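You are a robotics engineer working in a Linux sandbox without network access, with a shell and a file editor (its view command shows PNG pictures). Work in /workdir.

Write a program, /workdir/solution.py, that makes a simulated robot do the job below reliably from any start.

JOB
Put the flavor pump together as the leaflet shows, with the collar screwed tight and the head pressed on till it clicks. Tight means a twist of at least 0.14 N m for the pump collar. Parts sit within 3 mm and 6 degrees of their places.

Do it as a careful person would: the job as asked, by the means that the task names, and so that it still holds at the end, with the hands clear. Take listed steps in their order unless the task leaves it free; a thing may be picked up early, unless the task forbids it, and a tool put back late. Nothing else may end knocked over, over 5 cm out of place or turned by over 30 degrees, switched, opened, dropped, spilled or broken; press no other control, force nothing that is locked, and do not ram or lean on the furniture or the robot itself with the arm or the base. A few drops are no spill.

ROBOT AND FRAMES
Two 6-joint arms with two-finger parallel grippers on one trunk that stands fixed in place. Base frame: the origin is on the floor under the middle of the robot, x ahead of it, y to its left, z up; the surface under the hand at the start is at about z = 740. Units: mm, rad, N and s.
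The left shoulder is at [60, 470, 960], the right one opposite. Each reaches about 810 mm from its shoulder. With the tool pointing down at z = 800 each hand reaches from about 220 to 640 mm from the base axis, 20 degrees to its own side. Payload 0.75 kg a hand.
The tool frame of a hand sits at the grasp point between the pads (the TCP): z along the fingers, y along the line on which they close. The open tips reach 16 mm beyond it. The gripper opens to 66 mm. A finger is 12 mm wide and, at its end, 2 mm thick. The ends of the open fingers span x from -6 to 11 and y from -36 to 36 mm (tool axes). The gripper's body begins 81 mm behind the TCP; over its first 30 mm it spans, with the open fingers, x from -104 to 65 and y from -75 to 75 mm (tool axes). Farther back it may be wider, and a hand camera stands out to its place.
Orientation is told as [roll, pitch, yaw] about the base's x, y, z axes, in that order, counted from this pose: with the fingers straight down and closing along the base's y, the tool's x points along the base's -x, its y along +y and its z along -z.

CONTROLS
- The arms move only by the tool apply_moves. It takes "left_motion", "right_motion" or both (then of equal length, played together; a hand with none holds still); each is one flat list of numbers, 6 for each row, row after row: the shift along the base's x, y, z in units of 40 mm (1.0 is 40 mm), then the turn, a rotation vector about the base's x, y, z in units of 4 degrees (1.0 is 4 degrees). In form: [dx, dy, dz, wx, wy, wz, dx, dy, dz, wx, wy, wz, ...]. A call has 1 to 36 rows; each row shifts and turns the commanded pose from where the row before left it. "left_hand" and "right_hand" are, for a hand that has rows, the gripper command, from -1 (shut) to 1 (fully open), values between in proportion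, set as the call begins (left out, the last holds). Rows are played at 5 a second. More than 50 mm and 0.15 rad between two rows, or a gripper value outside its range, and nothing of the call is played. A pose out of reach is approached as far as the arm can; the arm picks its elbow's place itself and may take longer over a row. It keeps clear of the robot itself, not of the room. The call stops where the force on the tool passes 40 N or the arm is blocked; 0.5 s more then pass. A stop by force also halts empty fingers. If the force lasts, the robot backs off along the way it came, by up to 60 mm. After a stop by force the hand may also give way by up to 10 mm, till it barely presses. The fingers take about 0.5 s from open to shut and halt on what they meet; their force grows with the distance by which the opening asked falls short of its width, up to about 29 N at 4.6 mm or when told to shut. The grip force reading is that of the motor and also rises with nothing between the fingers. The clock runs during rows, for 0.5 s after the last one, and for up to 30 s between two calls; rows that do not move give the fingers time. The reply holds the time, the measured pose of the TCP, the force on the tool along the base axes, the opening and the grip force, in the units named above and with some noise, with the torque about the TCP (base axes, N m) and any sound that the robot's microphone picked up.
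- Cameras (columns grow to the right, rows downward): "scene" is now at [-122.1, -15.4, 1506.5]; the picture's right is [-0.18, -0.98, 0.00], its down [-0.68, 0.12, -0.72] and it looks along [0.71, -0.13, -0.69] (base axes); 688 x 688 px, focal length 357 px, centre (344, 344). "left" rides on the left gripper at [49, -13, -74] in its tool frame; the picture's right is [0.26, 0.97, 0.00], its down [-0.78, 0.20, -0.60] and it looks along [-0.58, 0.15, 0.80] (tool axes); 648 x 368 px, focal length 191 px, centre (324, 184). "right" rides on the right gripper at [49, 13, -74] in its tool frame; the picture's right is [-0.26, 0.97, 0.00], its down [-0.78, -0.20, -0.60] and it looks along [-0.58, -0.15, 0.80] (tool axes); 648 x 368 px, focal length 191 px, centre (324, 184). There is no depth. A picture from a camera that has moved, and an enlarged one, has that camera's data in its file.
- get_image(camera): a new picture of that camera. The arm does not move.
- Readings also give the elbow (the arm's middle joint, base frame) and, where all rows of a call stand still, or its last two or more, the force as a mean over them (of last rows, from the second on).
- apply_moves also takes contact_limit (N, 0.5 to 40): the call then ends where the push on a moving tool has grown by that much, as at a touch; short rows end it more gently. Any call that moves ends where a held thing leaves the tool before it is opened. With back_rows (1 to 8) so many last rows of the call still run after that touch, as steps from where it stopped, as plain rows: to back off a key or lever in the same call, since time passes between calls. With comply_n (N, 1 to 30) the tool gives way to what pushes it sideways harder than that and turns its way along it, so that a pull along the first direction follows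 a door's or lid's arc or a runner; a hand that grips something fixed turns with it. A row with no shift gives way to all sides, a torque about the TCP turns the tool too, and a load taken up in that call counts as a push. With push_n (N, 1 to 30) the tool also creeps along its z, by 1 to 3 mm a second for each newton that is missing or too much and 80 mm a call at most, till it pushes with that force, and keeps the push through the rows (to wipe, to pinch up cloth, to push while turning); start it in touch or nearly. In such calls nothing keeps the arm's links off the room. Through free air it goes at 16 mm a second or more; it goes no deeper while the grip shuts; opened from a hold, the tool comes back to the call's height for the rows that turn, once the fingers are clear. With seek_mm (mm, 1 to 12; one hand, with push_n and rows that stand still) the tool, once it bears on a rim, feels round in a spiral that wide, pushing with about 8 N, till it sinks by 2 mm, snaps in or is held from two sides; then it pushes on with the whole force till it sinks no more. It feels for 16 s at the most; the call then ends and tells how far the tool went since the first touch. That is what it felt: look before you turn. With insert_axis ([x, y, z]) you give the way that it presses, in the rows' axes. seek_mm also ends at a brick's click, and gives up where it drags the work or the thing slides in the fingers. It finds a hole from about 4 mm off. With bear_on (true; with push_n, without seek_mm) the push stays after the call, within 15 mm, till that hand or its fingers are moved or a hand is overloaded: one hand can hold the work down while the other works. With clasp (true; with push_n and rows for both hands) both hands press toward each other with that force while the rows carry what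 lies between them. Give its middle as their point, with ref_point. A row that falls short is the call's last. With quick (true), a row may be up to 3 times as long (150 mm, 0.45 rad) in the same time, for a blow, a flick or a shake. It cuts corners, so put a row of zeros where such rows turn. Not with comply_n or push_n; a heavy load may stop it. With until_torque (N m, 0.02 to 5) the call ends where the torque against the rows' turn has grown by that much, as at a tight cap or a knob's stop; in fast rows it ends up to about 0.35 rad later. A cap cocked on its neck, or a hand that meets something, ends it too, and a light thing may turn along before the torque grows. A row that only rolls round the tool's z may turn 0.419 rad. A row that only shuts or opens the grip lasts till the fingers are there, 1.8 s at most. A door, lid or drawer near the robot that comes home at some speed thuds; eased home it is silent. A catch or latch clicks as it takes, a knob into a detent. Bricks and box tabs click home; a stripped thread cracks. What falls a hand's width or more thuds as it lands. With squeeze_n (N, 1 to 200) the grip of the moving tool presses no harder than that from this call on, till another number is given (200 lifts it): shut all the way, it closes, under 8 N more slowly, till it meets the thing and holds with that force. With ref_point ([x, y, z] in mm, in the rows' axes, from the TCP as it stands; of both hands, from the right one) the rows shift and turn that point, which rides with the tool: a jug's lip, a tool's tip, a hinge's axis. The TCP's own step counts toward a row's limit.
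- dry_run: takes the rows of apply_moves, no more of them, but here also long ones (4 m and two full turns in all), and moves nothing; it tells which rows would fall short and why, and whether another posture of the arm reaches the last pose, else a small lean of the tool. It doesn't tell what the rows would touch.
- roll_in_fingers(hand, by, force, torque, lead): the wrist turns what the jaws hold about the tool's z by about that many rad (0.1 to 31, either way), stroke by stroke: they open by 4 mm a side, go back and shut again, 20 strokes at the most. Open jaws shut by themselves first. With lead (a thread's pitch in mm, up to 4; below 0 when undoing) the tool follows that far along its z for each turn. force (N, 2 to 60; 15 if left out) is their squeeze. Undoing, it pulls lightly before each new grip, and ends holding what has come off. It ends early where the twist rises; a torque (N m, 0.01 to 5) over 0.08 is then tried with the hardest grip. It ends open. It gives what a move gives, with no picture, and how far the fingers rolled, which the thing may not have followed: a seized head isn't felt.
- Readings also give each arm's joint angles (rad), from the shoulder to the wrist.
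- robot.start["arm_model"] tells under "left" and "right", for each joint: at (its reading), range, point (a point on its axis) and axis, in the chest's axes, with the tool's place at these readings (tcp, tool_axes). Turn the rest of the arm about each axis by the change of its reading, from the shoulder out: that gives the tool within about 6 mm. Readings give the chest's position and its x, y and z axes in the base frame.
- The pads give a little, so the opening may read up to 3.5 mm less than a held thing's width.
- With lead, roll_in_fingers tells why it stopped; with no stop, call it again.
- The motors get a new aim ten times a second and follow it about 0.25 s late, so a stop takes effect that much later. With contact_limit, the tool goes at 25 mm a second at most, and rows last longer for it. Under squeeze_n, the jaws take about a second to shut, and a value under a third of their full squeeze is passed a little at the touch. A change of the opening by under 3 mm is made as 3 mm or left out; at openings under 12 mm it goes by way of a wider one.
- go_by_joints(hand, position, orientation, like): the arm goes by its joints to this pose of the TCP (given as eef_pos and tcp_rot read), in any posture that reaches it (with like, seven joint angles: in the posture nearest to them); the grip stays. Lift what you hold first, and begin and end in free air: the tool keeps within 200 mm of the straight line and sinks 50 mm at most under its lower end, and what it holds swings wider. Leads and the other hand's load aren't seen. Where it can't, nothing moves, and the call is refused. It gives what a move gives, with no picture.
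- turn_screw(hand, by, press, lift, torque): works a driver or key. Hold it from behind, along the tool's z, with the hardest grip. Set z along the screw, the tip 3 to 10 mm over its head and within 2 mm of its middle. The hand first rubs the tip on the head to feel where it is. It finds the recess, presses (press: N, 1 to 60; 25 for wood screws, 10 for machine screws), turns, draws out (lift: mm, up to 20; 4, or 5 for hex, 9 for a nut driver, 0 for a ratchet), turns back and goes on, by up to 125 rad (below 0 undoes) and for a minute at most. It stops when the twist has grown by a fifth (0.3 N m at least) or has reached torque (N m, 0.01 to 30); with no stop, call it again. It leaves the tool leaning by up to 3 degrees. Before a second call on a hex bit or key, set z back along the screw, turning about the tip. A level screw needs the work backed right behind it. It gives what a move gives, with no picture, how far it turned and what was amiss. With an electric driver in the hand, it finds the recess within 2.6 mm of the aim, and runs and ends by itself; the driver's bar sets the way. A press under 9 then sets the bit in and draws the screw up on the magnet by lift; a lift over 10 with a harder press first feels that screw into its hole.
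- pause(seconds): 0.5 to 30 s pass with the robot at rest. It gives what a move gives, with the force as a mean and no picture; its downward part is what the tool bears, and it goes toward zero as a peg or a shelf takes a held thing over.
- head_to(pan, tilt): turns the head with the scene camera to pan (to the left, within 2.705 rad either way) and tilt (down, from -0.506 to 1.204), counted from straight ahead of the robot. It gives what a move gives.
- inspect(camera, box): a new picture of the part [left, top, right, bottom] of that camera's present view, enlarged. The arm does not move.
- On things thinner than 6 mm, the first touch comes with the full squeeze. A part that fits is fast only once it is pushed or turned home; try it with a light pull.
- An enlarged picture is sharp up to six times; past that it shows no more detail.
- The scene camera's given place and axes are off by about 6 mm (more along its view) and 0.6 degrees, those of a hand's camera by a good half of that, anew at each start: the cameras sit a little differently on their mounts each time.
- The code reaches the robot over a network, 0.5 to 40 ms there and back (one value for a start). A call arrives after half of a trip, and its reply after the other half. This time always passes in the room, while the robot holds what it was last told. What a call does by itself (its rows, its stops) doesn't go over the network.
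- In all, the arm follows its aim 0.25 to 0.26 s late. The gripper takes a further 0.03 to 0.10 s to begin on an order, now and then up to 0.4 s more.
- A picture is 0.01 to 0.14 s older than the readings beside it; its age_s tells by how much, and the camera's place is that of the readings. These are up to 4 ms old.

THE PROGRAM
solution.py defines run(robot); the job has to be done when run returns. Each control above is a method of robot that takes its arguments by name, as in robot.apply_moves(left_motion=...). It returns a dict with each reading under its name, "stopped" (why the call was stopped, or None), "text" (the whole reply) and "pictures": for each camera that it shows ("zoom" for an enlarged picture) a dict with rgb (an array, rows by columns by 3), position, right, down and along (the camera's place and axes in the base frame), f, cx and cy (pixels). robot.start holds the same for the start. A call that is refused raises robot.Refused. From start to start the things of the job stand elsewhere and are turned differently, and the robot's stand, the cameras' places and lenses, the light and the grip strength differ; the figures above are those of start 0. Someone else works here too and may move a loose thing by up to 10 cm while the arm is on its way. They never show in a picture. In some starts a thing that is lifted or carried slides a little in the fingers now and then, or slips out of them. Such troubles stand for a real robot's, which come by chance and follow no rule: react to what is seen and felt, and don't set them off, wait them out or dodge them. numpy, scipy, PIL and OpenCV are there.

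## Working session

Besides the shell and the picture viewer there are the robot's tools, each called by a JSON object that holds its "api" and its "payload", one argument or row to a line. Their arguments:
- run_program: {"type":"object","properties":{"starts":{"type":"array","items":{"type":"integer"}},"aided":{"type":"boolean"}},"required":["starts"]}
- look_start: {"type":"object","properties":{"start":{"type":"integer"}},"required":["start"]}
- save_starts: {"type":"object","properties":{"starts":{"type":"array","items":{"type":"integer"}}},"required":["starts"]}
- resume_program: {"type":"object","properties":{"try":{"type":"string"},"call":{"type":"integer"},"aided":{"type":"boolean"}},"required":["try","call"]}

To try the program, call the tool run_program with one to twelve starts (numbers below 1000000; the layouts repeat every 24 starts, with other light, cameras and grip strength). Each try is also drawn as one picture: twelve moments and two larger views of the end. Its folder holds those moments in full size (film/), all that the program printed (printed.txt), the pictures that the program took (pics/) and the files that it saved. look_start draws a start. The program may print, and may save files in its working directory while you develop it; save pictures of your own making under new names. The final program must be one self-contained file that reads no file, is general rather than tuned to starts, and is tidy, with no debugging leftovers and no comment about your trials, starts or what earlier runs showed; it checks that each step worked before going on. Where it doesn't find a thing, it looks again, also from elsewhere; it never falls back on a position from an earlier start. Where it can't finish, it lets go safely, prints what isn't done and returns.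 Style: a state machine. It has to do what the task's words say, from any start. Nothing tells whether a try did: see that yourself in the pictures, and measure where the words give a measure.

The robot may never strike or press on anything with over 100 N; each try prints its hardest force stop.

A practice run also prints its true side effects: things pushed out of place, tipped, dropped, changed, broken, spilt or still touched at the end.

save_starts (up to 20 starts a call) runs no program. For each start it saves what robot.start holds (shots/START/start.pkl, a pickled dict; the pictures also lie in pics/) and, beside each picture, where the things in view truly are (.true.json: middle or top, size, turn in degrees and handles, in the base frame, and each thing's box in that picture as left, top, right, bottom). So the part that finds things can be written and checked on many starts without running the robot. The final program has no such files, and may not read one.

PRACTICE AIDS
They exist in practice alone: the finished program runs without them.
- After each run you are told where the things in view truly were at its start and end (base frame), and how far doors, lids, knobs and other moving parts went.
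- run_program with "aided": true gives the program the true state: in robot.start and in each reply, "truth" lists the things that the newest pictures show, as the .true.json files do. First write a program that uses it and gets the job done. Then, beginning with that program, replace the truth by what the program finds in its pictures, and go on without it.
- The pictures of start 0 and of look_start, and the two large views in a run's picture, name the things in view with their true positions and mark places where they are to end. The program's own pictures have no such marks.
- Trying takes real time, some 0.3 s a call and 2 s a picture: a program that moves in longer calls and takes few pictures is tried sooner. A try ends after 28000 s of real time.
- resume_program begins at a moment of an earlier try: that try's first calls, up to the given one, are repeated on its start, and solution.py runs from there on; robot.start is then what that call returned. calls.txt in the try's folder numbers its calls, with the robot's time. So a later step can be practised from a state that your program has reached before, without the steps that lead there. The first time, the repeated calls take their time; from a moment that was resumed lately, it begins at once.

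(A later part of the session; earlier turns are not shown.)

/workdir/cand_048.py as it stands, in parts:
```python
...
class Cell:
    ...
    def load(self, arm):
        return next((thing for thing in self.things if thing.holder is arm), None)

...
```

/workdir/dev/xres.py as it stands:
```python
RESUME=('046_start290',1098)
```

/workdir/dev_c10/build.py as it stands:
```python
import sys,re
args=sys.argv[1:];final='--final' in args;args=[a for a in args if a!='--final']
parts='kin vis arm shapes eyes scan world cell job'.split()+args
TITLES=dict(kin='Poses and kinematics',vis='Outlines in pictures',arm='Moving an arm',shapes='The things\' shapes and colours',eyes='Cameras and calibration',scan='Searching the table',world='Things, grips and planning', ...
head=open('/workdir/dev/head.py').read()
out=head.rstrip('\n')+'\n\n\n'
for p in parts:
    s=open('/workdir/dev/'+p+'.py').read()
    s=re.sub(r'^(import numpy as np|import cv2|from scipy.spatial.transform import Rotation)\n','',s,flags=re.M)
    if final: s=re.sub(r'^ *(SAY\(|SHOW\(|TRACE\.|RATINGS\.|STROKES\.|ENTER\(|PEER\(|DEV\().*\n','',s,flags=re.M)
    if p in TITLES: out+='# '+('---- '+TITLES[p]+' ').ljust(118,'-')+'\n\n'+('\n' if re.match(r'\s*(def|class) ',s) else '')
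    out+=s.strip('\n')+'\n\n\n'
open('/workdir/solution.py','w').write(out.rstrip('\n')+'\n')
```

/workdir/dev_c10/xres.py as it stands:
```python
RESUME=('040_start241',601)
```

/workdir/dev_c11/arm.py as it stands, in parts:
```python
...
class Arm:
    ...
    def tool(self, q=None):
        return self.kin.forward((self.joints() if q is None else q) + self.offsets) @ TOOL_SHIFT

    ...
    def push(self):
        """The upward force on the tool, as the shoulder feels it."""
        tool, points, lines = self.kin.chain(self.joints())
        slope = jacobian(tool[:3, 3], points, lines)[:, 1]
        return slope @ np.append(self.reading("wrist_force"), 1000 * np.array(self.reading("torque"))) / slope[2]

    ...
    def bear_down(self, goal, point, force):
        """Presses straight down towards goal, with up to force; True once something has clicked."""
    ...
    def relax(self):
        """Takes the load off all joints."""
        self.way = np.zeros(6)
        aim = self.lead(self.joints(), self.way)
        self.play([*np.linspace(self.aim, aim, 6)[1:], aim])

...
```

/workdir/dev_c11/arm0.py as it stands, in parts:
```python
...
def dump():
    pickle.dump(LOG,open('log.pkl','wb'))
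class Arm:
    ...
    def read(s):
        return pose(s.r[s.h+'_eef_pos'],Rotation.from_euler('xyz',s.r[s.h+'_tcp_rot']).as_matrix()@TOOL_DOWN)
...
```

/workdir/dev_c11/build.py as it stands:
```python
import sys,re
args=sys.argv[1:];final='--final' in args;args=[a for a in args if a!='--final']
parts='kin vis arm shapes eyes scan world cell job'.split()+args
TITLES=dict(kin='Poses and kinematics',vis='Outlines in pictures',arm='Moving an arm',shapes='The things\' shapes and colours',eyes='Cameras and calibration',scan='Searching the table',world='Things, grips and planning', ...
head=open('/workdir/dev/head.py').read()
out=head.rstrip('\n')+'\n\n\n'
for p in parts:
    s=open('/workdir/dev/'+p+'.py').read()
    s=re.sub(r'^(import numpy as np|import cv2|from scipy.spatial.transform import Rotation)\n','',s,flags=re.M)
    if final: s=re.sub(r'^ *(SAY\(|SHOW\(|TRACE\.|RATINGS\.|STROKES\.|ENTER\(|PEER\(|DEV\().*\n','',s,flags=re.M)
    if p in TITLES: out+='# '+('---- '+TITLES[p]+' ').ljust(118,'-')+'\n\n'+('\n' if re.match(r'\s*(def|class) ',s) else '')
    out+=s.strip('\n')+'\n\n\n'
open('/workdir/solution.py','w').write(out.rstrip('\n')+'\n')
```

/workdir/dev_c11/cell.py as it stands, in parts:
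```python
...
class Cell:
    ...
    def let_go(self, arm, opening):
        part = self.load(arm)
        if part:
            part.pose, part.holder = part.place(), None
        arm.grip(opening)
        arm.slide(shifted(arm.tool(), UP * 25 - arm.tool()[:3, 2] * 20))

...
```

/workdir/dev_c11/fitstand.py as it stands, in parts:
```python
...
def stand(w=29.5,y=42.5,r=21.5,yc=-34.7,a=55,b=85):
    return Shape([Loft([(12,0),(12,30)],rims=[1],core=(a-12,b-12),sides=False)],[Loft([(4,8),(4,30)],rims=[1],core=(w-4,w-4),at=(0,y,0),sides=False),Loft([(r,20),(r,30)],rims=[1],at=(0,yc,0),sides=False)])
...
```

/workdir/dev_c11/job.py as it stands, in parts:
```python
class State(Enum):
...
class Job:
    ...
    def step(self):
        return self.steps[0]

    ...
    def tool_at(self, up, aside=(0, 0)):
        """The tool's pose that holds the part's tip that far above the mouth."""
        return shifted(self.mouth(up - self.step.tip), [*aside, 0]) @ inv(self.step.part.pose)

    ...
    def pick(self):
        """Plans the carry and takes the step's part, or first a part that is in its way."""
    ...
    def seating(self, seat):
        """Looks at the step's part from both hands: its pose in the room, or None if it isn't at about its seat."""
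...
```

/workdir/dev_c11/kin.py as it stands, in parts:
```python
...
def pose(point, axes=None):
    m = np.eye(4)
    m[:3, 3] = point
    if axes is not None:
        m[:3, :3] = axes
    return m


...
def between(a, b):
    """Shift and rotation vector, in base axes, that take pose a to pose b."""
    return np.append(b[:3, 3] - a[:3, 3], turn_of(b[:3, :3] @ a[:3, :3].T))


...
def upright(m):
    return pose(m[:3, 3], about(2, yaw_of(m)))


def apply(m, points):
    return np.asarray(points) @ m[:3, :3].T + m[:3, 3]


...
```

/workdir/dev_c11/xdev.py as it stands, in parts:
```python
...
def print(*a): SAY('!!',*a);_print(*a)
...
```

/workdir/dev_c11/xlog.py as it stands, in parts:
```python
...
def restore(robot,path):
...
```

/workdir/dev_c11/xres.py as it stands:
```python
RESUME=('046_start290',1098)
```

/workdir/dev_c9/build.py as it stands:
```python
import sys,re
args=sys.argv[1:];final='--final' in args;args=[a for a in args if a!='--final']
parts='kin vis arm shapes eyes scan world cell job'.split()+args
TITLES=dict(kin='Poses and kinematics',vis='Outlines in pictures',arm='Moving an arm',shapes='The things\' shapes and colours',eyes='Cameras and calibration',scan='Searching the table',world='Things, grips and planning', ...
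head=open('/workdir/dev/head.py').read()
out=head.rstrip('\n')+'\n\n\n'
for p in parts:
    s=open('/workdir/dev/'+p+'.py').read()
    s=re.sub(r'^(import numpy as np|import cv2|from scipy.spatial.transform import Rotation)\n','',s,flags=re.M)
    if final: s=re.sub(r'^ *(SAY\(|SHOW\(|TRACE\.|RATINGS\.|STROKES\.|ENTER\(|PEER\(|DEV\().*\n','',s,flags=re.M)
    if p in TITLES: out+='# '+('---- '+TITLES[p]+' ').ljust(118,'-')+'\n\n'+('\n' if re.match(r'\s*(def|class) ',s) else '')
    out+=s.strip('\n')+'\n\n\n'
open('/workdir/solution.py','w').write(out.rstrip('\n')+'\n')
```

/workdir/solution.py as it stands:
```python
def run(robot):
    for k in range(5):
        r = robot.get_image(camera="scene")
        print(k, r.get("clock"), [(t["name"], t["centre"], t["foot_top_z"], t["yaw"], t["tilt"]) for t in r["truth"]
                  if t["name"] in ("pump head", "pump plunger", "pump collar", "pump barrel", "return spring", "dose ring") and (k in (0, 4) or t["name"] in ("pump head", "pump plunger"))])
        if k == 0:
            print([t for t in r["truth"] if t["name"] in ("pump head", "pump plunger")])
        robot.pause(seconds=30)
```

```bash
cd /workdir; cp cand_048.py solution.py; cat dev/arm.py
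```

```text
TOOL_SHIFT = pose([0.9, 0.4, -2.2])
FRICTION = np.array([1.6, 0, 4.0, 0, 1.0, 0]) * 1e-3
SAG = {1: -0.009, -1: -0.038}
SLACK = np.array([0.3, 0.3, 1.5, 0.015, 0.015, 0.015])


def jacobian(point, points, lines):
    return np.vstack([np.cross(lines, point - points).T, lines.T])


class Setback(Exception):
    """Something didn't come off."""


class Link:
    """The robot, with its newest readings."""

    def __init__(self, robot):
        self.robot, self.readings = robot, dict(robot.start)

    def __call__(self, control, **arguments):
        reply = getattr(self.robot, control)(**arguments)
        self.readings.update(reply)
        return reply


class Arm:
    """One arm. Poses are true poses: the readings corrected by the joints' offsets."""

    def __init__(self, link, side):
        self.link, self.side = link, side
        self.kin = Kinematics(link.readings["arm_model"][side], np.round(link.readings["chest position"]))
        self.offsets = np.zeros(6)
        self.lag = np.array([0, 0, -0.005, 0, -0.002, 0])
        self.sag = dict(SAG)
        self.anchor()

    def reading(self, name):
        return self.link.readings[f"{self.side}_{name}"]

    def read_pose(self):
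        axes = Rotation.from_euler("xyz", self.reading("tcp_rot")).as_matrix() @ TOOL_DOWN
        return pose(self.reading("eef_pos"), axes)

    def joints(self):
        """Joint readings, sharpened by the finer reading of the tool's place."""
        q = np.delete(self.reading("joint angles"), 2)
        tool, points, lines = self.kin.chain(q)
        weights = np.repeat([1 / 150, 1.0], 3)
        slopes = jacobian(tool[:3, 3], points, lines) * weights[:, None]
        miss = between(tool, self.read_pose()) * weights
        return q + np.linalg.solve(slopes.T @ slopes + 0.02 * np.eye(6), slopes.T @ miss)

    def tool(self, q=None):
        return self.kin.forward((self.joints() if q is None else q) + self.offsets) @ TOOL_SHIFT

    def solve(self, tool):
        q = self.kin.inverse(tool @ inv(TOOL_SHIFT))
        return None if q is None else q - self.offsets

    def anchor(self):
        """Gives the robot an aim that holds the arm where it is, so that its aim is known from here on."""
        self.way = np.zeros(6)
        self.aim = self.lead(self.joints(), self.way)
        tool = self.kin.forward(self.aim)
        try:
            self.link("go_by_joints", hand=self.side, position=tool[:3, 3].tolist(), like=self.reading("joint angles"),
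                      orientation=Rotation.from_matrix(tool[:3, :3] @ TOOL_DOWN).as_euler("xyz").tolist())
        except self.link.robot.Refused:
            self.aim = self.joints()

    def lever(self, q):
        """How far the wrist is out from the shoulder, in units of its usual reach."""
        return np.hypot(*(self.kin.chain(q)[1][3] - self.kin.shoulder)[:2]) / 550

    def lead(self, q, way):
        """The aim that holds the joints at q when they have come the given way."""
        aim = q + self.lag + way * FRICTION
        aim[1] = q[1] + np.interp(way[1], [-1, 1], [self.sag[-1], self.sag[1]]) * self.lever(q)
        return aim

    def learn(self, before):
        """Takes the joints' lag behind their aim from a move through free air."""
        q = self.joints()
        self.lag = np.clip(self.lag + 0.4 * (self.aim - q - self.way * FRICTION - self.lag), -0.018, 0.012)
        if abs(self.way[1]) == 1:
            way = int(self.way[1])
            sag = (self.aim[1] - q[1]) / self.lever(q)
            if (q[1] - before[1]) * way > 0.003 or (sag - self.sag[way]) * way > 0:
                self.sag[way] = np.clip((sag + self.sag[way]) / 2, SAG[way] - 0.012, SAG[way] + 0.012)

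    def push(self):
        """The upward force on the tool, as the shoulder feels it."""
        tool, points, lines = self.kin.chain(self.joints())
        slope = jacobian(tool[:3, 3], points, lines)[:, 1]
        return slope @ np.append(self.reading("wrist_force"), 1000 * np.array(self.reading("torque"))) / slope[2]

    def play(self, aims, **options):
        """Sends joint aims as rows; False where the robot stopped short."""
        steps = [self.aim]
        for aim in aims:
            way = between(self.kin.forward(steps[-1]), self.kin.forward(aim))
            count = int(max(np.linalg.norm(way[:3]) / 42, np.linalg.norm(way[3:]) / 0.13)) + 1
            steps += list(np.linspace(steps[-1], aim, count + 1)[1:])
        for first in range(0, len(steps) - 1, 36):
            batch = steps[first:first + 37]
            poses = [self.kin.forward(q) for q in batch]
            rows = np.array([between(a, b) for a, b in zip(poses, poses[1:])]) / np.repeat([40, np.radians(4)], 3)
            reply = self.link("apply_moves", **{f"{self.side}_motion": rows.ravel().tolist()}, **options)
            if reply["stopped"] or "out of reach" in reply["text"]:
                SAY("  stop", self.side, reply["stopped"], "reach" if "out of reach" in reply["text"] else "", self.tool()[:3, 3], self.gap())
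                self.anchor()
                return False
            self.aim = batch[-1]
        return True

    def follow(self, path, speed=1.0, **options):
        """Runs through joint postures in even rows, leading each joint by its sag and its friction."""
        aims, last = [self.aim], self.joints()
        for q in path:
            self.way = np.clip(self.way + (q - last) / 0.003, -1, 1)
            aims += [self.lead(last + 0.1 * (q - last), self.way), self.lead(q, self.way)]
            last = q
        aims = np.array(aims)
        places = np.array([self.kin.forward(q)[:3, 3] for q in aims])
        turns = np.abs(np.diff(aims, axis=0))
        lengths = np.maximum.reduce([np.linalg.norm(np.diff(places, axis=0), axis=1) / 25,
                                     turns.max(1) / 0.07, turns.sum(1) / 0.14, np.full(len(turns), 1e-6)])
        marks = np.append(0, np.cumsum(lengths)) / speed
        times = np.linspace(0, marks[-1], int(marks[-1]) + 2)[1:]
        rows = np.column_stack([np.interp(times, marks, column) for column in aims.T])
        return self.play([*rows, rows[-1]], **options)

    def line(self, start, goal):
        """Postures along a straight line, or None where it leaves the reach."""
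        way = between(start, goal)
        count = int(max(np.linalg.norm(way[:3]) / 10, np.linalg.norm(way[3:]) / 0.05)) + 1
        path = [self.solve(pose(start[:3, 3] + t * way[:3], turn(t * way[3:]) @ start[:3, :3]))
                for t in np.linspace(0, 1, count + 1)[1:]]
        return None if any(q is None for q in path) else path

    def slide(self, goal, **options):
        path = self.line(self.tool(), goal)
        if path is None or not self.follow(path, 0.4, **options):
            raise Setback(f"the {self.side} arm was stopped")

    def park(self):
        """Eases the shoulder to the middle of its friction, where it doesn't creep."""
        if self.way[1]:
            self.way[1] = 0
            aim = self.aim.copy()
            aim[1] = self.lead(self.joints(), self.way)[1]
            self.play([aim, aim])

    def miss(self, goal, point):
        return between(self.tool() @ pose(point), goal @ pose(point))

    def joint_step(self, move, point, resting=()):
        """The turns that give a point of the tool a small move, without the resting joints."""
        q = self.joints()
        slopes = jacobian(apply(self.tool(q), point), *self.kin.chain(q + self.offsets)[1:]) / SLACK[:, None]
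        slopes[:, list(resting)] = 0
        return np.linalg.solve(slopes.T @ slopes + np.eye(6) / 0.03 ** 2, slopes.T @ (move / SLACK))

    def jog(self, move, point, resting=()):
        step = self.joint_step(move, point, resting)
        way = np.where(np.abs(step) > 2e-4, np.sign(step), self.way * (np.arange(6) != 1))
        aim = self.aim + step + (way - self.way) * FRICTION
        if way[1] != self.way[1]:
            aim[1] = self.lead(self.joints() + step, way * 0.85)[1]
        self.way = way
        return self.play([aim, aim])

    def settle(self, goal, point=(0, 0, 0), level=0.5, height=1.2, rounds=14):
        """Brings a point of the tool to where it is in the pose goal, in free air."""
        for _ in range(rounds):
            miss, before = self.miss(goal, point), self.joints()
            off, turned = np.hypot(*miss[:2]), np.abs(miss[3:]).max()
            TRACE.append([0, *miss[:3], self.push(), self.way[1], 1e3 * (self.aim - before)[1], 1e3 * self.sag[1], 1e3 * self.sag[-1], self.lever(before)])
            if self.push() > 7:
                raise Setback(f"the {self.side} hand has met something")
            if off < level and abs(miss[2]) < height and turned < 0.015:
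                break
            resting = [0] * int(off < 1.5 and turned < 0.02) + [1] * int(abs(miss[2]) < height)
            gain = 0.55 if off < 1.5 else 0.85
            if not self.jog(miss * [gain, gain, 0.85, 0.4, 0.4, 0.4], point, resting):
                raise Setback(f"the {self.side} arm was stopped")
            self.learn(before)

    def sink(self, goal, point=(0, 0, 0), steer=0.0, force=4.2):
        """Lowers a point of the tool to where it is in goal, or till it presses with force.

        It is steered closely for the first steer mm and loosely after that. Returns the height that is left.
        """
        top = -self.miss(goal, point)[2]
        for _ in range(int(max(top, 0) / 2) + 15):
            miss = self.miss(goal, point)
            TRACE.append([1, *miss[:3], self.push(), self.way[1], 1e3 * (self.aim - self.joints())[1], *self.reading("wrist_force")])
            if miss[2] > -0.7 or self.push() > force:
                break
            closely = top + miss[2] < steer
            gain = 0.5 if closely else 0.4 * max(1 - 1.5 / max(np.hypot(*miss[:2]), 0.1), 0)
            drop = min(2.0 if closely else 3.0, max(-miss[2], 1.5))
            if not self.jog(np.array([*miss[:2] * gain, -drop, 0, 0, 0]), point):
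                raise Setback(f"the {self.side} arm was stopped")
        return -self.miss(goal, point)[2]

    def bear_down(self, goal, point, force):
        """Presses straight down towards goal, with up to force; True once something has clicked."""
        for _ in range(45):
            miss = self.miss(goal, point)
            TRACE.append([2, *miss[:3], self.push(), *np.degrees(miss[3:]), self.gap()])
            if miss[2] > 0 or self.push() > force:
                break
            aim = self.aim + self.joint_step(np.array([*miss[:2] * 0.6, -3.0, *miss[3:] * 0.4]), point)
            went_on = self.play([aim, aim])
            if any(sound in self.link.readings["text"] for sound in ("snap", "click")):
                return True
            if not went_on:
                break
        return False

    def relax(self):
        """Takes the load off all joints."""
        self.way = np.zeros(6)
        aim = self.lead(self.joints(), self.way)
        self.play([*np.linspace(self.aim, aim, 6)[1:], aim])

    def gap(self):
        return self.reading("finger_gap")

    def grip(self, gap, **options):
        self.park()
        self.play([self.aim] * 5, **{f"{self.side}_hand": float(np.clip(gap / 33 - 1, -1, 1))}, **options)
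        return self.gap()
```

```bash
cd /workdir; cmp solution.py cand_048.py && echo "solution.py = cand_048"
cat > /tmp/rel.py <<'E'
import re,glob,pickle,numpy as np
np.set_printoptions(precision=1,suppress=True,linewidth=200)
for f in sorted(glob.glob('runs/04[56]_start*/say.txt')):
    t=open(f).read()
    n=int(re.findall(r'snap call (\d+)',t)[-1]);h=re.findall(r'truth head (\[.*?\]) (\[.*?\]) (\S+) (\S+) @',t)[-1]
    se=re.findall(r'seated (\[.*?\]) (\[.*?\])',t)[-1]
    P=pickle.load(open(f.replace('say.txt','log.pkl'),'rb'))['plays']
    a=np.radians(float(h[2]));R=np.array([[np.cos(a),np.sin(a),0],[-np.sin(a),np.cos(a),0],[0,0,1]])
    p0=int(re.findall(r'PRESS head call (\d+)',t)[-1])
    Q=[p for p in P if p0<=p['n']<=n+4];T0=Q[0]['tool']
    k=[i for i,p in enumerate(Q) if p['n']>=n]
    print(f[5:17],Q[0]['side'][0],'tilt',h[3],se[0],se[1],'|',*[R@(Q[i]['tool'][:3,3]-T0[:3,3]) for i in k[:4]],'| z',R@T0[:3,2])
E
python3 /tmp/rel.py
```

```text
solution.py = cand_048
045_start251 r tilt 1 [ 0.03 -1.83  0.18] [ 1.11  0.16 -0.41] | [ 0.7 -2.5 -9.8] [ 1.  -2.1 -9.6] [  1.   -2.7 -10.2] [  7.9 -17.9  25.7] | z [-0.3  0.7 -0.6]
045_start267 r tilt 0 [-0.23 -0.92  0.27] [ 0.44 -0.09 -0.26] | [  2.5   0.8 -10.3] [ 1.1  0.9 -9.4] [ 1.2  0.8 -9.5] [11.4 -4.  31.9] | z [-0.6  0.3 -0.8]
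045_start268 r tilt 0 [-0.6  -1.22  0.11] [-0.18  0.15 -0.14] | [ -0.2  -0.7 -10.3] [ -0.3  -0.6 -10.1] [ -0.3  -0.6 -10.3] [  6.7 -13.4  25.7] | z [-0.4  0.7 -0.6]
045_start269 r tilt 1 [-0.37 -1.52  0.06] [-0.6   0.61  0.15] | [ 0.2 -2.2 -9.8] [ 0.5 -1.7 -9. ] [ 0.4 -1.9 -9.2] [  6.6 -14.4  25.2] | z [-0.4  0.6 -0.7]
045_start270 r tilt 1 [-0.47 -0.91 -0.11] [0.59 0.09 0.06] | [ -1.8  -0.4 -10.5] [ -1.4  -0.7 -10.4] [ -1.1  -1.3 -11.1] [  5.8 -14.6  25.9] | z [-0.3  0.6 -0.8]
045_start271 r tilt 1 [-0.73 -1.44  0.69] [-1.28 -0.34  0.18] | [  1.5  -0.2 -11.4] [  0.9   0.1 -10.8] [  0.6  -0.1 -10.7] [10.3 -9.2 25. ] | z [-0.5  0.5 -0.7]
045_start272 r tilt 1 [-0.39 -2.26  0.61] [ 1.17 -0.42 -0.09] | [ 0.1  0.7 -9.3] [ 0.1 -0.  -9. ] [ 0.7 -0.3 -9.9] [13.9 -9.3 29.3] | z [-0.6  0.4 -0.7]
045_start273 r tilt 0 [-0.28 -1.   -0.6 ] [-0.06  0.56 -0.12] | [ 1.3 -1.2 -9.4] [ 0.7 -0.7 -8.8] [ 0.7 -0.8 -8.7] [  3.2 -16.   31.6] | z [-0.2  0.7 -0.7]
045_start274 r tilt 3 [ 0.75 -2.87  0.88] [ 2.64  0.2  -0.48] | [ -0.7   1.  -10.5] [ 0.2  2.7 -7.1] [ 0.6  2.7 -7.2] [10.6 -4.6 36.9] | z [-0.4  0.4 -0.8]
045_start297 r tilt 1 [ 0.13 -0.8  -0.72] [ 0.8   0.35 -0.91] | [ -0.5   0.1 -10.5] [-0.5  0.6 -9.5] [ 0.5  0.5 -9.9] [  6.  -11.7  31.6] | z [-0.2  0.8 -0.6]
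046_start275 r tilt 1 [-0.73 -1.23  0.13] [ 0.95 -0.16 -0.6 ] | [ -0.   -0.5 -10. ] [ 0.1 -0.6 -9.7] [  0.5  -1.5 -10.4] [  5.1 -16.4  27.5] | z [-0.3  0.7 -0.6]
046_start276 r tilt 1 [ 0.77 -0.51 -0.27] [ 1.45 -0.04 -0.39] | [  0.1  -1.  -11.7] [  0.1  -0.5 -10.9] [ -0.3  -0.4 -11.1] [ 6.3 -8.7 28.1] | z [-0.2  0.4 -0.9]
046_start277 r tilt 1 [-0.26 -1.22  0.11] [-0.05 -0.2  -0.26] | [  1.7  -0.5 -10.5] [ 1.7 -0.5 -9.9] [ 1.7 -0.6 -9.8] [  8.9 -12.4  29.3] | z [-0.4  0.5 -0.8]
046_start288 r tilt 1 [ 1.15 -2.13  1.23] [ 0.19 -0.66 -0.81] | [  1.6  -1.5 -10.9] [ 1.5 -1.4 -9.9] [  1.   -1.8 -10.1] [ 10.5 -14.3  23.4] | z [-0.5  0.6 -0.6]
046_start289 r tilt 1 [-0.44 -2.66  0.32] [ 1.12 -0.4  -0.13] | [  1.5  -1.6 -10.5] [  1.4  -1.5 -10.4] [  1.2  -1.8 -10.4] [12.8 -9.1 30. ] | z [-0.5  0.4 -0.8]
046_start290 r tilt 1 [ 0.31 -1.24 -0.1 ] [ 0.67 -0.04 -0.15] | [  1.   -1.  -10.6] [ 1.7 -1.9 -9.6] [ 0.6 -1.6 -8.9] [  6.8 -13.9  31.3] | z [-0.2  0.6 -0.8]
046_start292 r tilt 1 [ 0.18 -0.41  0.26] [ 0.27 -0.38 -0.72] | [  1.4  -1.8 -11.1] [  1.1  -1.3 -10.1] [ 0.6 -1.2 -9.8] [  5.1 -13.3  29.2] | z [-0.4  0.6 -0.7]
046_start299 r tilt 1 [ 0.32 -1.56  0.08] [ 0.51 -0.07 -0.52] | [  0.7  -0.6 -10.3] [  0.8  -0.6 -10. ] [  0.8  -0.6 -10. ] [  4.6 -15.   30.5] | z [-0.3  0.7 -0.6]
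046_start321 r tilt 3 [ 0.36 -1.05 -0.45] [ 2.85 -0.37  1.69] | [  0.1   0.7 -11.3] [ -0.6   0.5 -10.8] [ -1.    0.4 -10.6] [  2.  -12.3  28.7] | z [-0.1  0.7 -0.7]
046_start345 r tilt 0 [ 0.2  -0.55 -0.15] [ 0.42  0.41 -0.13] | [ 0.1  1.  -9.8] [-0.1  0.4 -9.6] [-0.7  0.4 -9.3] [  3.6 -14.2  26.9] | z [-0.3  0.7 -0.6]
```

```bash
cd /workdir/dev; sed -n '/^class Cell/,$p' cell.py | grep -v "^ *\(SAY\|SHOW\|TRACE\.\|PEER\|DEV\)(" | sed -n '/def refine/,/def survey/p' | head -230; sed -n '1,40p' job.py
```

```text
    def refine(self, pictures, spreads, lead, guesses=()):
        """Fits things to pictures, in the frame of the arm lead. spreads: each thing's doubt round its pivot.

        guesses: further places to start the first thing from. Returns for each thing its fitted pose and how well
        its outline fits each picture.
        """
        things = list(spreads)
        rest = [t for t in self.things if t.pose is not None and t not in things and not t.shape.clear]
        moved = [np.linalg.norm((p.tools[lead] - pictures[-1].tools[lead])[:3, 3]) if p.arm is lead else 200
                 for p in pictures]
        doubts = [np.repeat([0.25 + distance / 160, 0.0015 + distance / 6e4], 3) for distance in moved]
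        spread = np.concatenate(list(spreads.values()) + doubts)
        fixed = [list(zip([t.shape for t in rest], self.frames(p, inv(p.pose), rest, [t.pose for t in rest])))
                 for p in pictures]

        def poses(x):
            return [t.pose @ t.pivot @ nudge(x[6 * k:6 * k + 6]) @ inv(t.pivot) for k, t in enumerate(things)]

        def sightings(x):
            found, places = [], poses(x)
            for k, picture in enumerate(pictures, len(things)):
                frames = list(self.frames(picture, inv(picture.pose @ nudge(x[6 * k:6 * k + 6])), things, places))
                for thing, frame in zip(things, frames):
                    screens = [(t.shape, f) for t, f in zip(things, frames) if t is not thing and not t.shape.clear]
                    found.append((picture, thing.shape, frame, screens + fixed[k - len(things)]))
            return found

        def merit(result):
            return np.nan_to_num(result[2]).sum() - 0.002 * np.sum((result[0] / spread) ** 2)

        starts = [np.pad(guess, (0, len(spread) - 6)) for guess in [np.zeros(6), *guesses]]
        starts = starts[:1] + [catch(sightings, spread, start) for start in starts]
        x, _, shares = max((fit(sightings, spread, start, (5, 3, 2, 1.3, 1.0)) for start in starts), key=merit)
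        return dict(zip(things, zip(poses(x), shares.reshape(len(pictures), len(things)).T)))

    def study(self, thing, arm, doubt, earlier=()):
        """Takes the pose of a thing at rest from a new picture and earlier ones of the same hand."""
        picture = self.shoot(arm, thing.skin(), 1.2 + 2.5 * doubt / thing.shape.radius)
        thing.pivot = pose(thing.shape.middle, thing.pose[:3, :3].T)
        spread = [doubt, doubt, 2, 0.01, 0.01, 0.06 if thing.period(thing.pose) else 1e-6]
        place, shares = self.refine([*earlier, picture], {thing: spread}, arm)[thing]
        if not thing.shows(shares[-1], expected=doubt < 3):
            thing.lose()
            raise Setback(f"the {thing.name} isn't where it was")
        axes = about(2, yaw_of(place @ inv(thing.pose))) @ thing.pose[:3, :3]
        self.note(thing, pose(apply(place, thing.shape.middle) - axes @ thing.shape.middle, axes))
        return picture

    def in_barrel(self, part):
        """Looks down the barrel for the ball or the spring, whose steel stands out from its white."""
        barrel, mouth = self.barrel, UP * 110
        for arm in sorted(self.arms, key=lambda a: np.linalg.norm(a.kin.shoulder - barrel.pose[:3, 3])):
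            self.rest(self.other(arm))
            if self.peer(arm, apply(barrel.pose, mouth)):
                break
        picture = self.shoot(arm, apply(barrel.pose, mouth + box((-22, 22), (-22, 22), (0,))))
        barrel.pivot = pose(mouth)
        place, shares = self.refine([picture], {barrel: [3, 3, 1.5, 0.01, 0.01, 1e-6]}, arm)[barrel]

        def brightness(rings):
            points = np.vstack([BALL.solids[0].rim(radius, z, 0.3 * radius)[0] for radius, z in rings])
            return picture.sample(picture.pixels(apply(inv(picture.pose) @ place, points))[None])[0, :, 0]

        rings = [(1, 44), (2.5, 44), (4, 44)] if part is self.ball else [(8, 60), (8, 70), (8, 80), (8, 88)]
        steel = np.mean(np.abs(brightness(rings) - np.median(brightness([(15, 97)]))) > 0.23)
        return barrel.shows(shares[0]) and steel > 0.3

    def level(self):
        """Corrects the scene camera's height by the size at which the stand shows in it."""
        attitudes = [turned for z in range(-30, 31, 10) for turned in self.stand.attitudes(pose(UP * z), np.radians(5))]
        rating, place = pick_out(self.scene_views(), self.stand, attitudes)
        if rating > 1:
            self.scene.pose = shifted(self.scene.pose, UP * (TABLE - place[2, 3]))

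    def calibrate(self):
        """Finds how the cameras sit and how the joints' readings are off, from views of the stand."""
        views, first, stand = [], self.stand.pose, self.stand.pose
        for arm in self.arms:
            camera, pictures = self.cameras[arm], []
            for swing, tilt, back, height in STAND_VIEWS:
                axes = tool_axes(heading_to(arm, first[:3, 3]) + swing, tilt)
                tools = [pose([*first[:2, 3] - distance * unit(axes[:2, 2]), height], axes)
                         for distance in range(back, back + 150, 10)]
                self.travel(arm, next((t for t in tools if strain(arm, arm.solve(t)) < 12), tools[-1]))
                pictures.append(camera.shoot(mask=False))
            self.rest(arm)
            camera.find_mount(pictures)
            for picture in pictures:
                tool, covariance, share = resect(picture, arm.tool(picture.joints), camera.mount, stand)
                RATINGS.append(("stand", "resect", share))
                if self.stand.shows(share, expected=False):
                    views.append((arm, picture.joints, inv(stand) @ tool, covariance))
                    stand, misses = find_offsets(self.arms, views, stand)
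        scene = self.scene_views()
        rating, seen = confirm(scene, self.stand, first)
        if len(views) < 7 or misses.max() > 3.5 or rating < 1:
            raise Setback("the views of the stand don't agree")
        self.scene.pose = stand @ inv(seen) @ self.scene.pose
        x = fit(lambda x: [(view.picture, STAND, inv(self.scene.pose @ nudge(x)) @ stand) for view in scene],
                [6, 6, 12, 0.008, 0.008, 0.008])[0]
        self.scene.pose, self.stand.pose = self.scene.pose @ nudge(x), stand

    # Handling

    def approach(self, part, arm, local):
        """Brings the open hand over a part, looking on the way. local: the tool's pose in the part's frame."""
        self.rest(self.other(arm))
        tool = part.pose @ local
        over = part.skin()[:, 2].max() + 20 - tool[2, 3]
        foot = np.append(part.middle()[:2], part.skin()[:, 2].min())
        if not self.overlook(arm, shifted(tool, UP * over), foot):
            raise Setback(f"the {arm.side} hand can't look at the {part.name}")
        if part.base is self.block:
            self.study(self.block, arm, 6)
        picture = self.study(part, arm, 1.5 if part.base is self.block else 6)
        above = shifted(part.pose @ local, UP * over - unit(tool[:3, 2] * [1, 1, 0]) * 10)
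        self.travel(arm, self.lifted(arm, above, 6))
        self.study(part, arm, 2, [picture])
        return over

    def take(self, plan):
        """Closes the fingers on a part, without lifting it."""
        part, arm, grip, point = plan.part, plan.arm, plan.grip, plan.grip.point
        over = self.approach(part, arm, plan.take)
        tool = part.pose @ plan.take
        arm.grip(grip.opening)
        arm.settle(shifted(tool, UP * over), point, 1.5, 4)
        arm.slide(shifted(tool, UP * 8), contact_limit=12)
        arm.settle(shifted(tool, UP * 8), point, 0.7, 3)
        arm.sink(shifted(tool, UP * (-6 if grip.low else 1)), point, steer=20, force=3.5)
        if arm.miss(tool, point)[2] < -6:
            raise Setback(f"the fingers didn't get down round the {part.name}")
        gap = arm.grip(0, squeeze_n=grip.squeeze)
        if gap > grip.width + 2.5:
            arm.grip(grip.opening)
            arm.settle(shifted(arm.tool(), part.pose[:3, 2] * 2.5), point, 0.7, 1.0)
            gap = arm.grip(0, squeeze_n=grip.squeeze)
        if not -4.5 < gap - grip.width < 2.5:
            raise Setback(f"the fingers missed the {part.name}")
        held = inv(arm.tool()) @ tool @ inv(plan.leave)
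        held[1, 3] -= apply(held, UP * grip.height)[1]
        part.holder, part.grip, part.base, part.home, part.pose = arm, grip, None, part.pose, held

    def holds(self, part):
        return part.holder.gap() > part.grip.width - 7

    def in_hand(self, part, wide):
        """The doubt about a held part's pose, and poses to try: it may slide and turn between the pads."""
        if not self.holds(part):
            raise Setback(f"the {part.name} has slipped out of the fingers")
        part.pivot = pose(UP * part.grip.height, about(2, np.arctan2(-part.pose[1, 0], part.pose[1, 1])))
        if not wide or part is self.ball:
            return [1.5, 0.4, 1.5, 0.01, 0.04, 0.025], []
        outward = np.sign((part.pose @ part.pivot)[2, 0]) * part.grip.width
        guesses = [(share * outward, 0, z, 0, 0, 0) for share in (0, 0.2, 0.4) for z in (0, -7, -14) if share or z]
        guesses += [(0, 0, z, 0, b, 0) for z in (0, -9) for b in np.arange(-4, 5) * 0.15 if b]
        return [4, 0.5, 6, 0.012, 0.12, 0.05], guesses + [(0, 0, 0, 0, 0, c) for c in (-0.07, 0.07) if part.symmetry]

    def let_go(self, arm, opening):
        part = self.load(arm)
        if part:
            part.pose, part.holder = part.place(), None
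        arm.grip(opening)
        arm.slide(shifted(arm.tool(), UP * 25 - arm.tool()[:3, 2] * 20))

    def lower(self, arm):
        """Lowers what a hand holds till it touches, and lets go."""
        part = self.load(arm)
        arm.sink(shifted(arm.tool(), UP * (TABLE - 5 - part.skin()[:, 2].min())), force=3.5)
        self.let_go(arm, part.grip.opening)

    def suit(self, part, goal):
        """Picks, among a held part's like turns, the one that its arm leaves best at goal; returns the cost."""
        arm = part.holder
        turns = np.arange(0, 2 * np.pi - 1e-6, part.symmetry or np.radians(10))
        costs = [hold_cost(arm, part.grip, goal @ inv(part.pose @ spun(a)), self.obstacles()) for a in turns]
        part.pose = part.pose @ spun(turns[np.argmin(costs)])
        return min(costs)

    def parking(self, part):
        """The pose on the table in which a held part is best left, standing if it can be."""
        spots = free_spots(part, self.obstacles(), True)
        costs = [self.suit(part, spot) + 10 * (not stands(spot)) for spot in spots]
        if not np.isfinite(costs).any():
            raise Setback(f"there is no place to put the {part.name} down")
        return spots[np.argmin(costs)]
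class State(Enum):
    CALIBRATE = auto()
    SURVEY = auto()
    PICK = auto()
    RAKE = auto()
    SET_DOWN = auto()
    INSERT = auto()
    PRESS = auto()
    CHECK = auto()
    SCREW = auto()
    RECOVER = auto()
    FINISH = auto()
    GIVE_UP = auto()
    END = auto()


class Step:
    """One picture of the leaflet: a part goes down over or into a mouth and ends at seat, in the stand's frame.

    mouth: its height on the target. tip: the height on the part that meets it first, and sight: how far above the
    mouth that is for the last look. The part is taken down by depth at most and may be let go from enough on.
    """

    def __init__(self, words, part, seat, target, mouth, depth, enough, tip=0.0, sight=5.0):
        self.words, self.part, self.seat, self.target = words, part, np.array(seat), target
        self.spot = np.append(self.seat[:2] * (target.shape is STAND), mouth)
        self.depth, self.enough, self.tip, self.sight = depth, enough, tip, sight


HOVER = 22
ASIDES = ((0, 0), (0, 0), (1.2, 0), (-1.2, 0), (0, 1.2), (0, -1.2))
THREAD_GRIP = Grip(18, 45, 4)
THREAD_LENGTH, THREAD_PITCH = 7.0, 3.5
TIGHT = 0.25
HARDEST_PRESS = 34
AWKWARD = 25
MOST_SETBACKS, MOST_STATES = 9, 250


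class Job:
```

```bash
cd /workdir/dev; grep -n "PRESS head" ../runs/045_start274/say.txt ../runs/046_start321/say.txt; N=$(grep "PRESS head" ../runs/045_start274/say.txt | tail -1 | awk '{print $4}'); echo "RESUME=('045_start274',$N)" > xres.py; cat xres.py
cat > xlean.py <<'E'
VARIANTS=[(0,0),(-2.5,0),(2.5,0),(-2.5,-2),(2.5,-2),(0,-2),(0,2),(-2.5,0),(2.5,0),(-2.5,-2),(2.5,-2),(0,-2),(0,2),(-2.5,-2),(2.5,-2),(0,0)]
def look(job,tag):
    c=job.cell;seat=pose(job.step.seat);TRUTH.clear();place=job.seating(seat)
    if place is None: _print(tag,'not seen');return
    c.head.pose,c.head.base=place,c.plunger
    off=between(seat,inv(c.stand.pose)@place);mid=apply(inv(c.stand.pose)@place,HEAD.middle)-apply(seat,HEAD.middle)
    h,p=TRUTH.get('pump head',{}),TRUTH.get('pump plunger',{})
    _print(tag,'foot',off[:3].round(1),'deg',np.degrees(off[3:]).round(1),'mid',mid.round(1),'| head',h.get('centre'),h.get('tilt'),'pl',p.get('tilt'))
    c.head.pose=upright(place)
def release(job,dy,dz):
    c=job.cell;head=c.head;arm,foot=head.holder,head.pose[:3,3]
    arm.relax();t0=arm.tool()
    if dy or dz: arm.jog(np.array([*c.stand.pose[:2,1]*dy,dz,0,0,0]),foot)
    moved=c.stand.pose[:3,:3].T@(apply(arm.tool(),foot)-apply(t0,foot));push=arm.push()
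    c.let_go(arm,55);head.base=c.plunger
    look(job,f'{dy} {dz} moved {moved.round(1)} push {push:.1f}')
def run(robot):
    try:
        job,state=restore(robot,*RESUME);c=job.cell;head=c.head;arm,foot=head.holder,head.pose[:3,3]
        job.clicked=arm.bear_down(job.tool_at(-job.step.depth-5),foot,HARDEST_PRESS);_print('clicked',job.clicked)
        for k,v in enumerate(VARIANTS):
            if k:
                s=job.pick()
                if s is not State.PRESS: _print('state',s);break
            release(job,*v)
    except Exception: SAY(traceback.format_exc());_print(traceback.format_exc()[-600:])
    finally: dump()
E
python3 build.py xdev xres xlean; python3 -m py_compile ../solution.py && echo built
```

```text
../runs/045_start274/say.txt:145:PRESS head call 918 t 1322 cpu 56 MB 275
../runs/046_start321/say.txt:155:PRESS head call 948 t 1506 cpu 84 MB 279
RESUME=('045_start274',918)
built
```

{"api": "resume_program", "payload": {
  "try": "045_start274",
  "call": 918,
  "aided": true
}}

```text
start 274: the program ran to its end; ended at 2142 s after 673 calls; force stops 0; side effects: none; picture: runs/051_start274/film.png
truly, at the start (base frame, mm): pump stand middle [477.0, -46.0, 755.0], turned -91.0 degrees; square pump jar middle [641.0, 66.0, 792.0], turned -74.0 degrees; pump barrel middle [673.0, -198.0, 801.0], turned -118.0 degrees; return spring middle [649.0, -242.0, 781.0], turned -118.0 degrees; pump plunger middle [629.0, -282.0, 800.0], turned -118.0 degrees; dose ring middle [523.0, -166.0, 747.0], turned -71.0 degrees; dosing cup middle [445.0, 143.0, 766.0], turned -93.0 degrees; pump collar middle [503.0, 236.0, 757.0], turned -114.0 degrees; pump head middle [358.0, -240.0, 754.0], turned -40.0 degrees; drying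 block middle [640.0, -260.0, 757.0], turned -118.0 degrees
truly, at the end (base frame, mm): pump stand middle [477.0, -46.0, 755.0], turned -91.0 degrees; square pump jar middle [519.0, -46.0, 800.0], turned -91.0 degrees; pump barrel middle [520.0, -46.0, 814.0], turned -90.0 degrees; pump plunger middle [518.0, -46.0, 886.0], turned -73.0 degrees; dose ring middle [518.0, -47.0, 880.0], turned -111.0 degrees; dosing cup middle [443.0, -46.0, 786.0], turned -149.0 degrees; pump collar middle [519.0, -46.0, 856.0], turned -75.0 degrees; pump head middle [482.0, -45.0, 920.0], turned -92.0 degrees; drying block middle [640.0, -260.0, 757.0], turned -118.0 degrees; flavor pump leaflet middle [827.0, -50.0, 873.0], turned -90.0 degrees
clicked True
0 0 moved [0. 0. 0.] push -0.3 foot [ 0.6 -3.9  0.9] deg [ 4.  -0.2 -0.9] mid [ 0.  -4.8 -1.4] | head [483.0, -46.0, 921.0] 4 pl 4
-2.5 0 moved [-0.2 -0.7  0.1] push -0.0 foot [ 0.8 -4.9  1.1] deg [ 4.7 -0.1 -1.1] mid [ 0.1 -5.9 -1.6] | head [482.0, -46.0, 920.0] 5 pl 5
2.5 0 moved [-1.   1.1 -0.6] push 2.6 foot [ 0.1 -4.8  1. ] deg [ 5.4 -0.  -1.2] mid [-0.6 -6.  -2. ] | head [482.0, -46.0, 920.0] 6 pl 6
-2.5 -2 moved [ 0.1 -0.4 -0.6] push 1.3 foot [ 0.9 -4.8  1.2] deg [ 4.9  0.5 -1.9] mid [-0.  -5.8 -1.6] | head [482.0, -46.0, 920.0] 5 pl 5
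2.5 -2 moved [-0.8  1.  -1. ] push 0.9 foot [ 0.5 -4.5  1.3] deg [4.  1.6 0.1] mid [ 0.9 -5.4 -1.1] | head [483.0, -47.0, 921.0] 5 pl 4
0 -2 moved [-0.7  0.2 -0.8] push 3.2 foot [-0.2 -4.8  1.2] deg [ 4.6  0.6 -0.4] mid [-0.4 -5.8 -1.5] | head [482.0, -46.0, 920.0] 5 pl 5
0 2 moved [-0.2  0.4  0.5] push -1.0 foot [-0.3 -3.8  1.2] deg [ 4.2  1.1 -0.8] mid [-0.5 -4.8 -1.2] | head [483.0, -46.0, 921.0] 5 pl 4
-2.5 0 moved [ 1.1 -1.  -0.5] push 0.7 foot [ 0.6 -5.6  1.3] deg [ 4.9  0.2 -0.4] mid [ 0.4 -6.6 -1.6] | head [481.0, -46.0, 920.0] 5 pl 5
2.5 0 moved [-0.8  1.1 -0.3] push 0.0 foot [-0.6 -4.   1.3] deg [ 4.9  0.2 -0.8] mid [-1.  -5.  -1.5] | head [483.0, -45.0, 920.0] 5 pl 5
-2.5 -2 moved [ 0.2 -1.1 -0.5] push 2.2 foot [ 0.1 -5.1  1.2] deg [ 5.1 -0.1 -1.3] mid [-0.7 -6.2 -1.7] | head [481.0, -46.0, 920.0] 5 pl 5
2.5 -2 moved [-0.7  1.5 -0.1] push 0.2 foot [-0.3 -4.4  1.2] deg [ 5.7 -0.2 -1.4] mid [-1.1 -5.6 -2.1] | head [482.0, -45.0, 920.0] 6 pl 6
0 -2 moved [-0.1  0.1 -0.5] push 3.9 foot [-0.  -4.1  1.1] deg [ 5.5 -0.  -1.9] mid [-1.1 -5.3 -2.1] | head [482.0, -45.0, 920.0] 6 pl 5
0 2 moved [-0.3  0.1  1.1] push -2.2 foot [-0.1 -5.1  1.3] deg [4.1 0.8 0. ] mid [ 0.1 -6.  -1.1] | head [482.0, -46.0, 921.0] 4 pl 4
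-2.5 -2 moved [ 0.1 -0.   0. ] push -0.2 foot [-0.  -4.8  1.2] deg [ 4.1  1.6 -0.3] mid [ 0.1 -5.7 -1.1] | head [482.0, -46.0, 921.0] 5 pl 4
2.5 -2 moved [-0.5  2.2 -0.4] push 2.4 foot [-1.2 -4.6  1.3] deg [ 5.8  0.4 -0.6] mid [-1.5 -5.8 -2.1] | head [482.0, -45.0, 920.0] 6 pl 5
0 0 moved [0. 0. 0.] push 0.6 foot [-0.2 -4.7  1.2] deg [ 5.5  0.1 -1.4] mid [-0.9 -5.9 -2. ] | head [482.0, -45.0, 920.0] 6 pl 5
```

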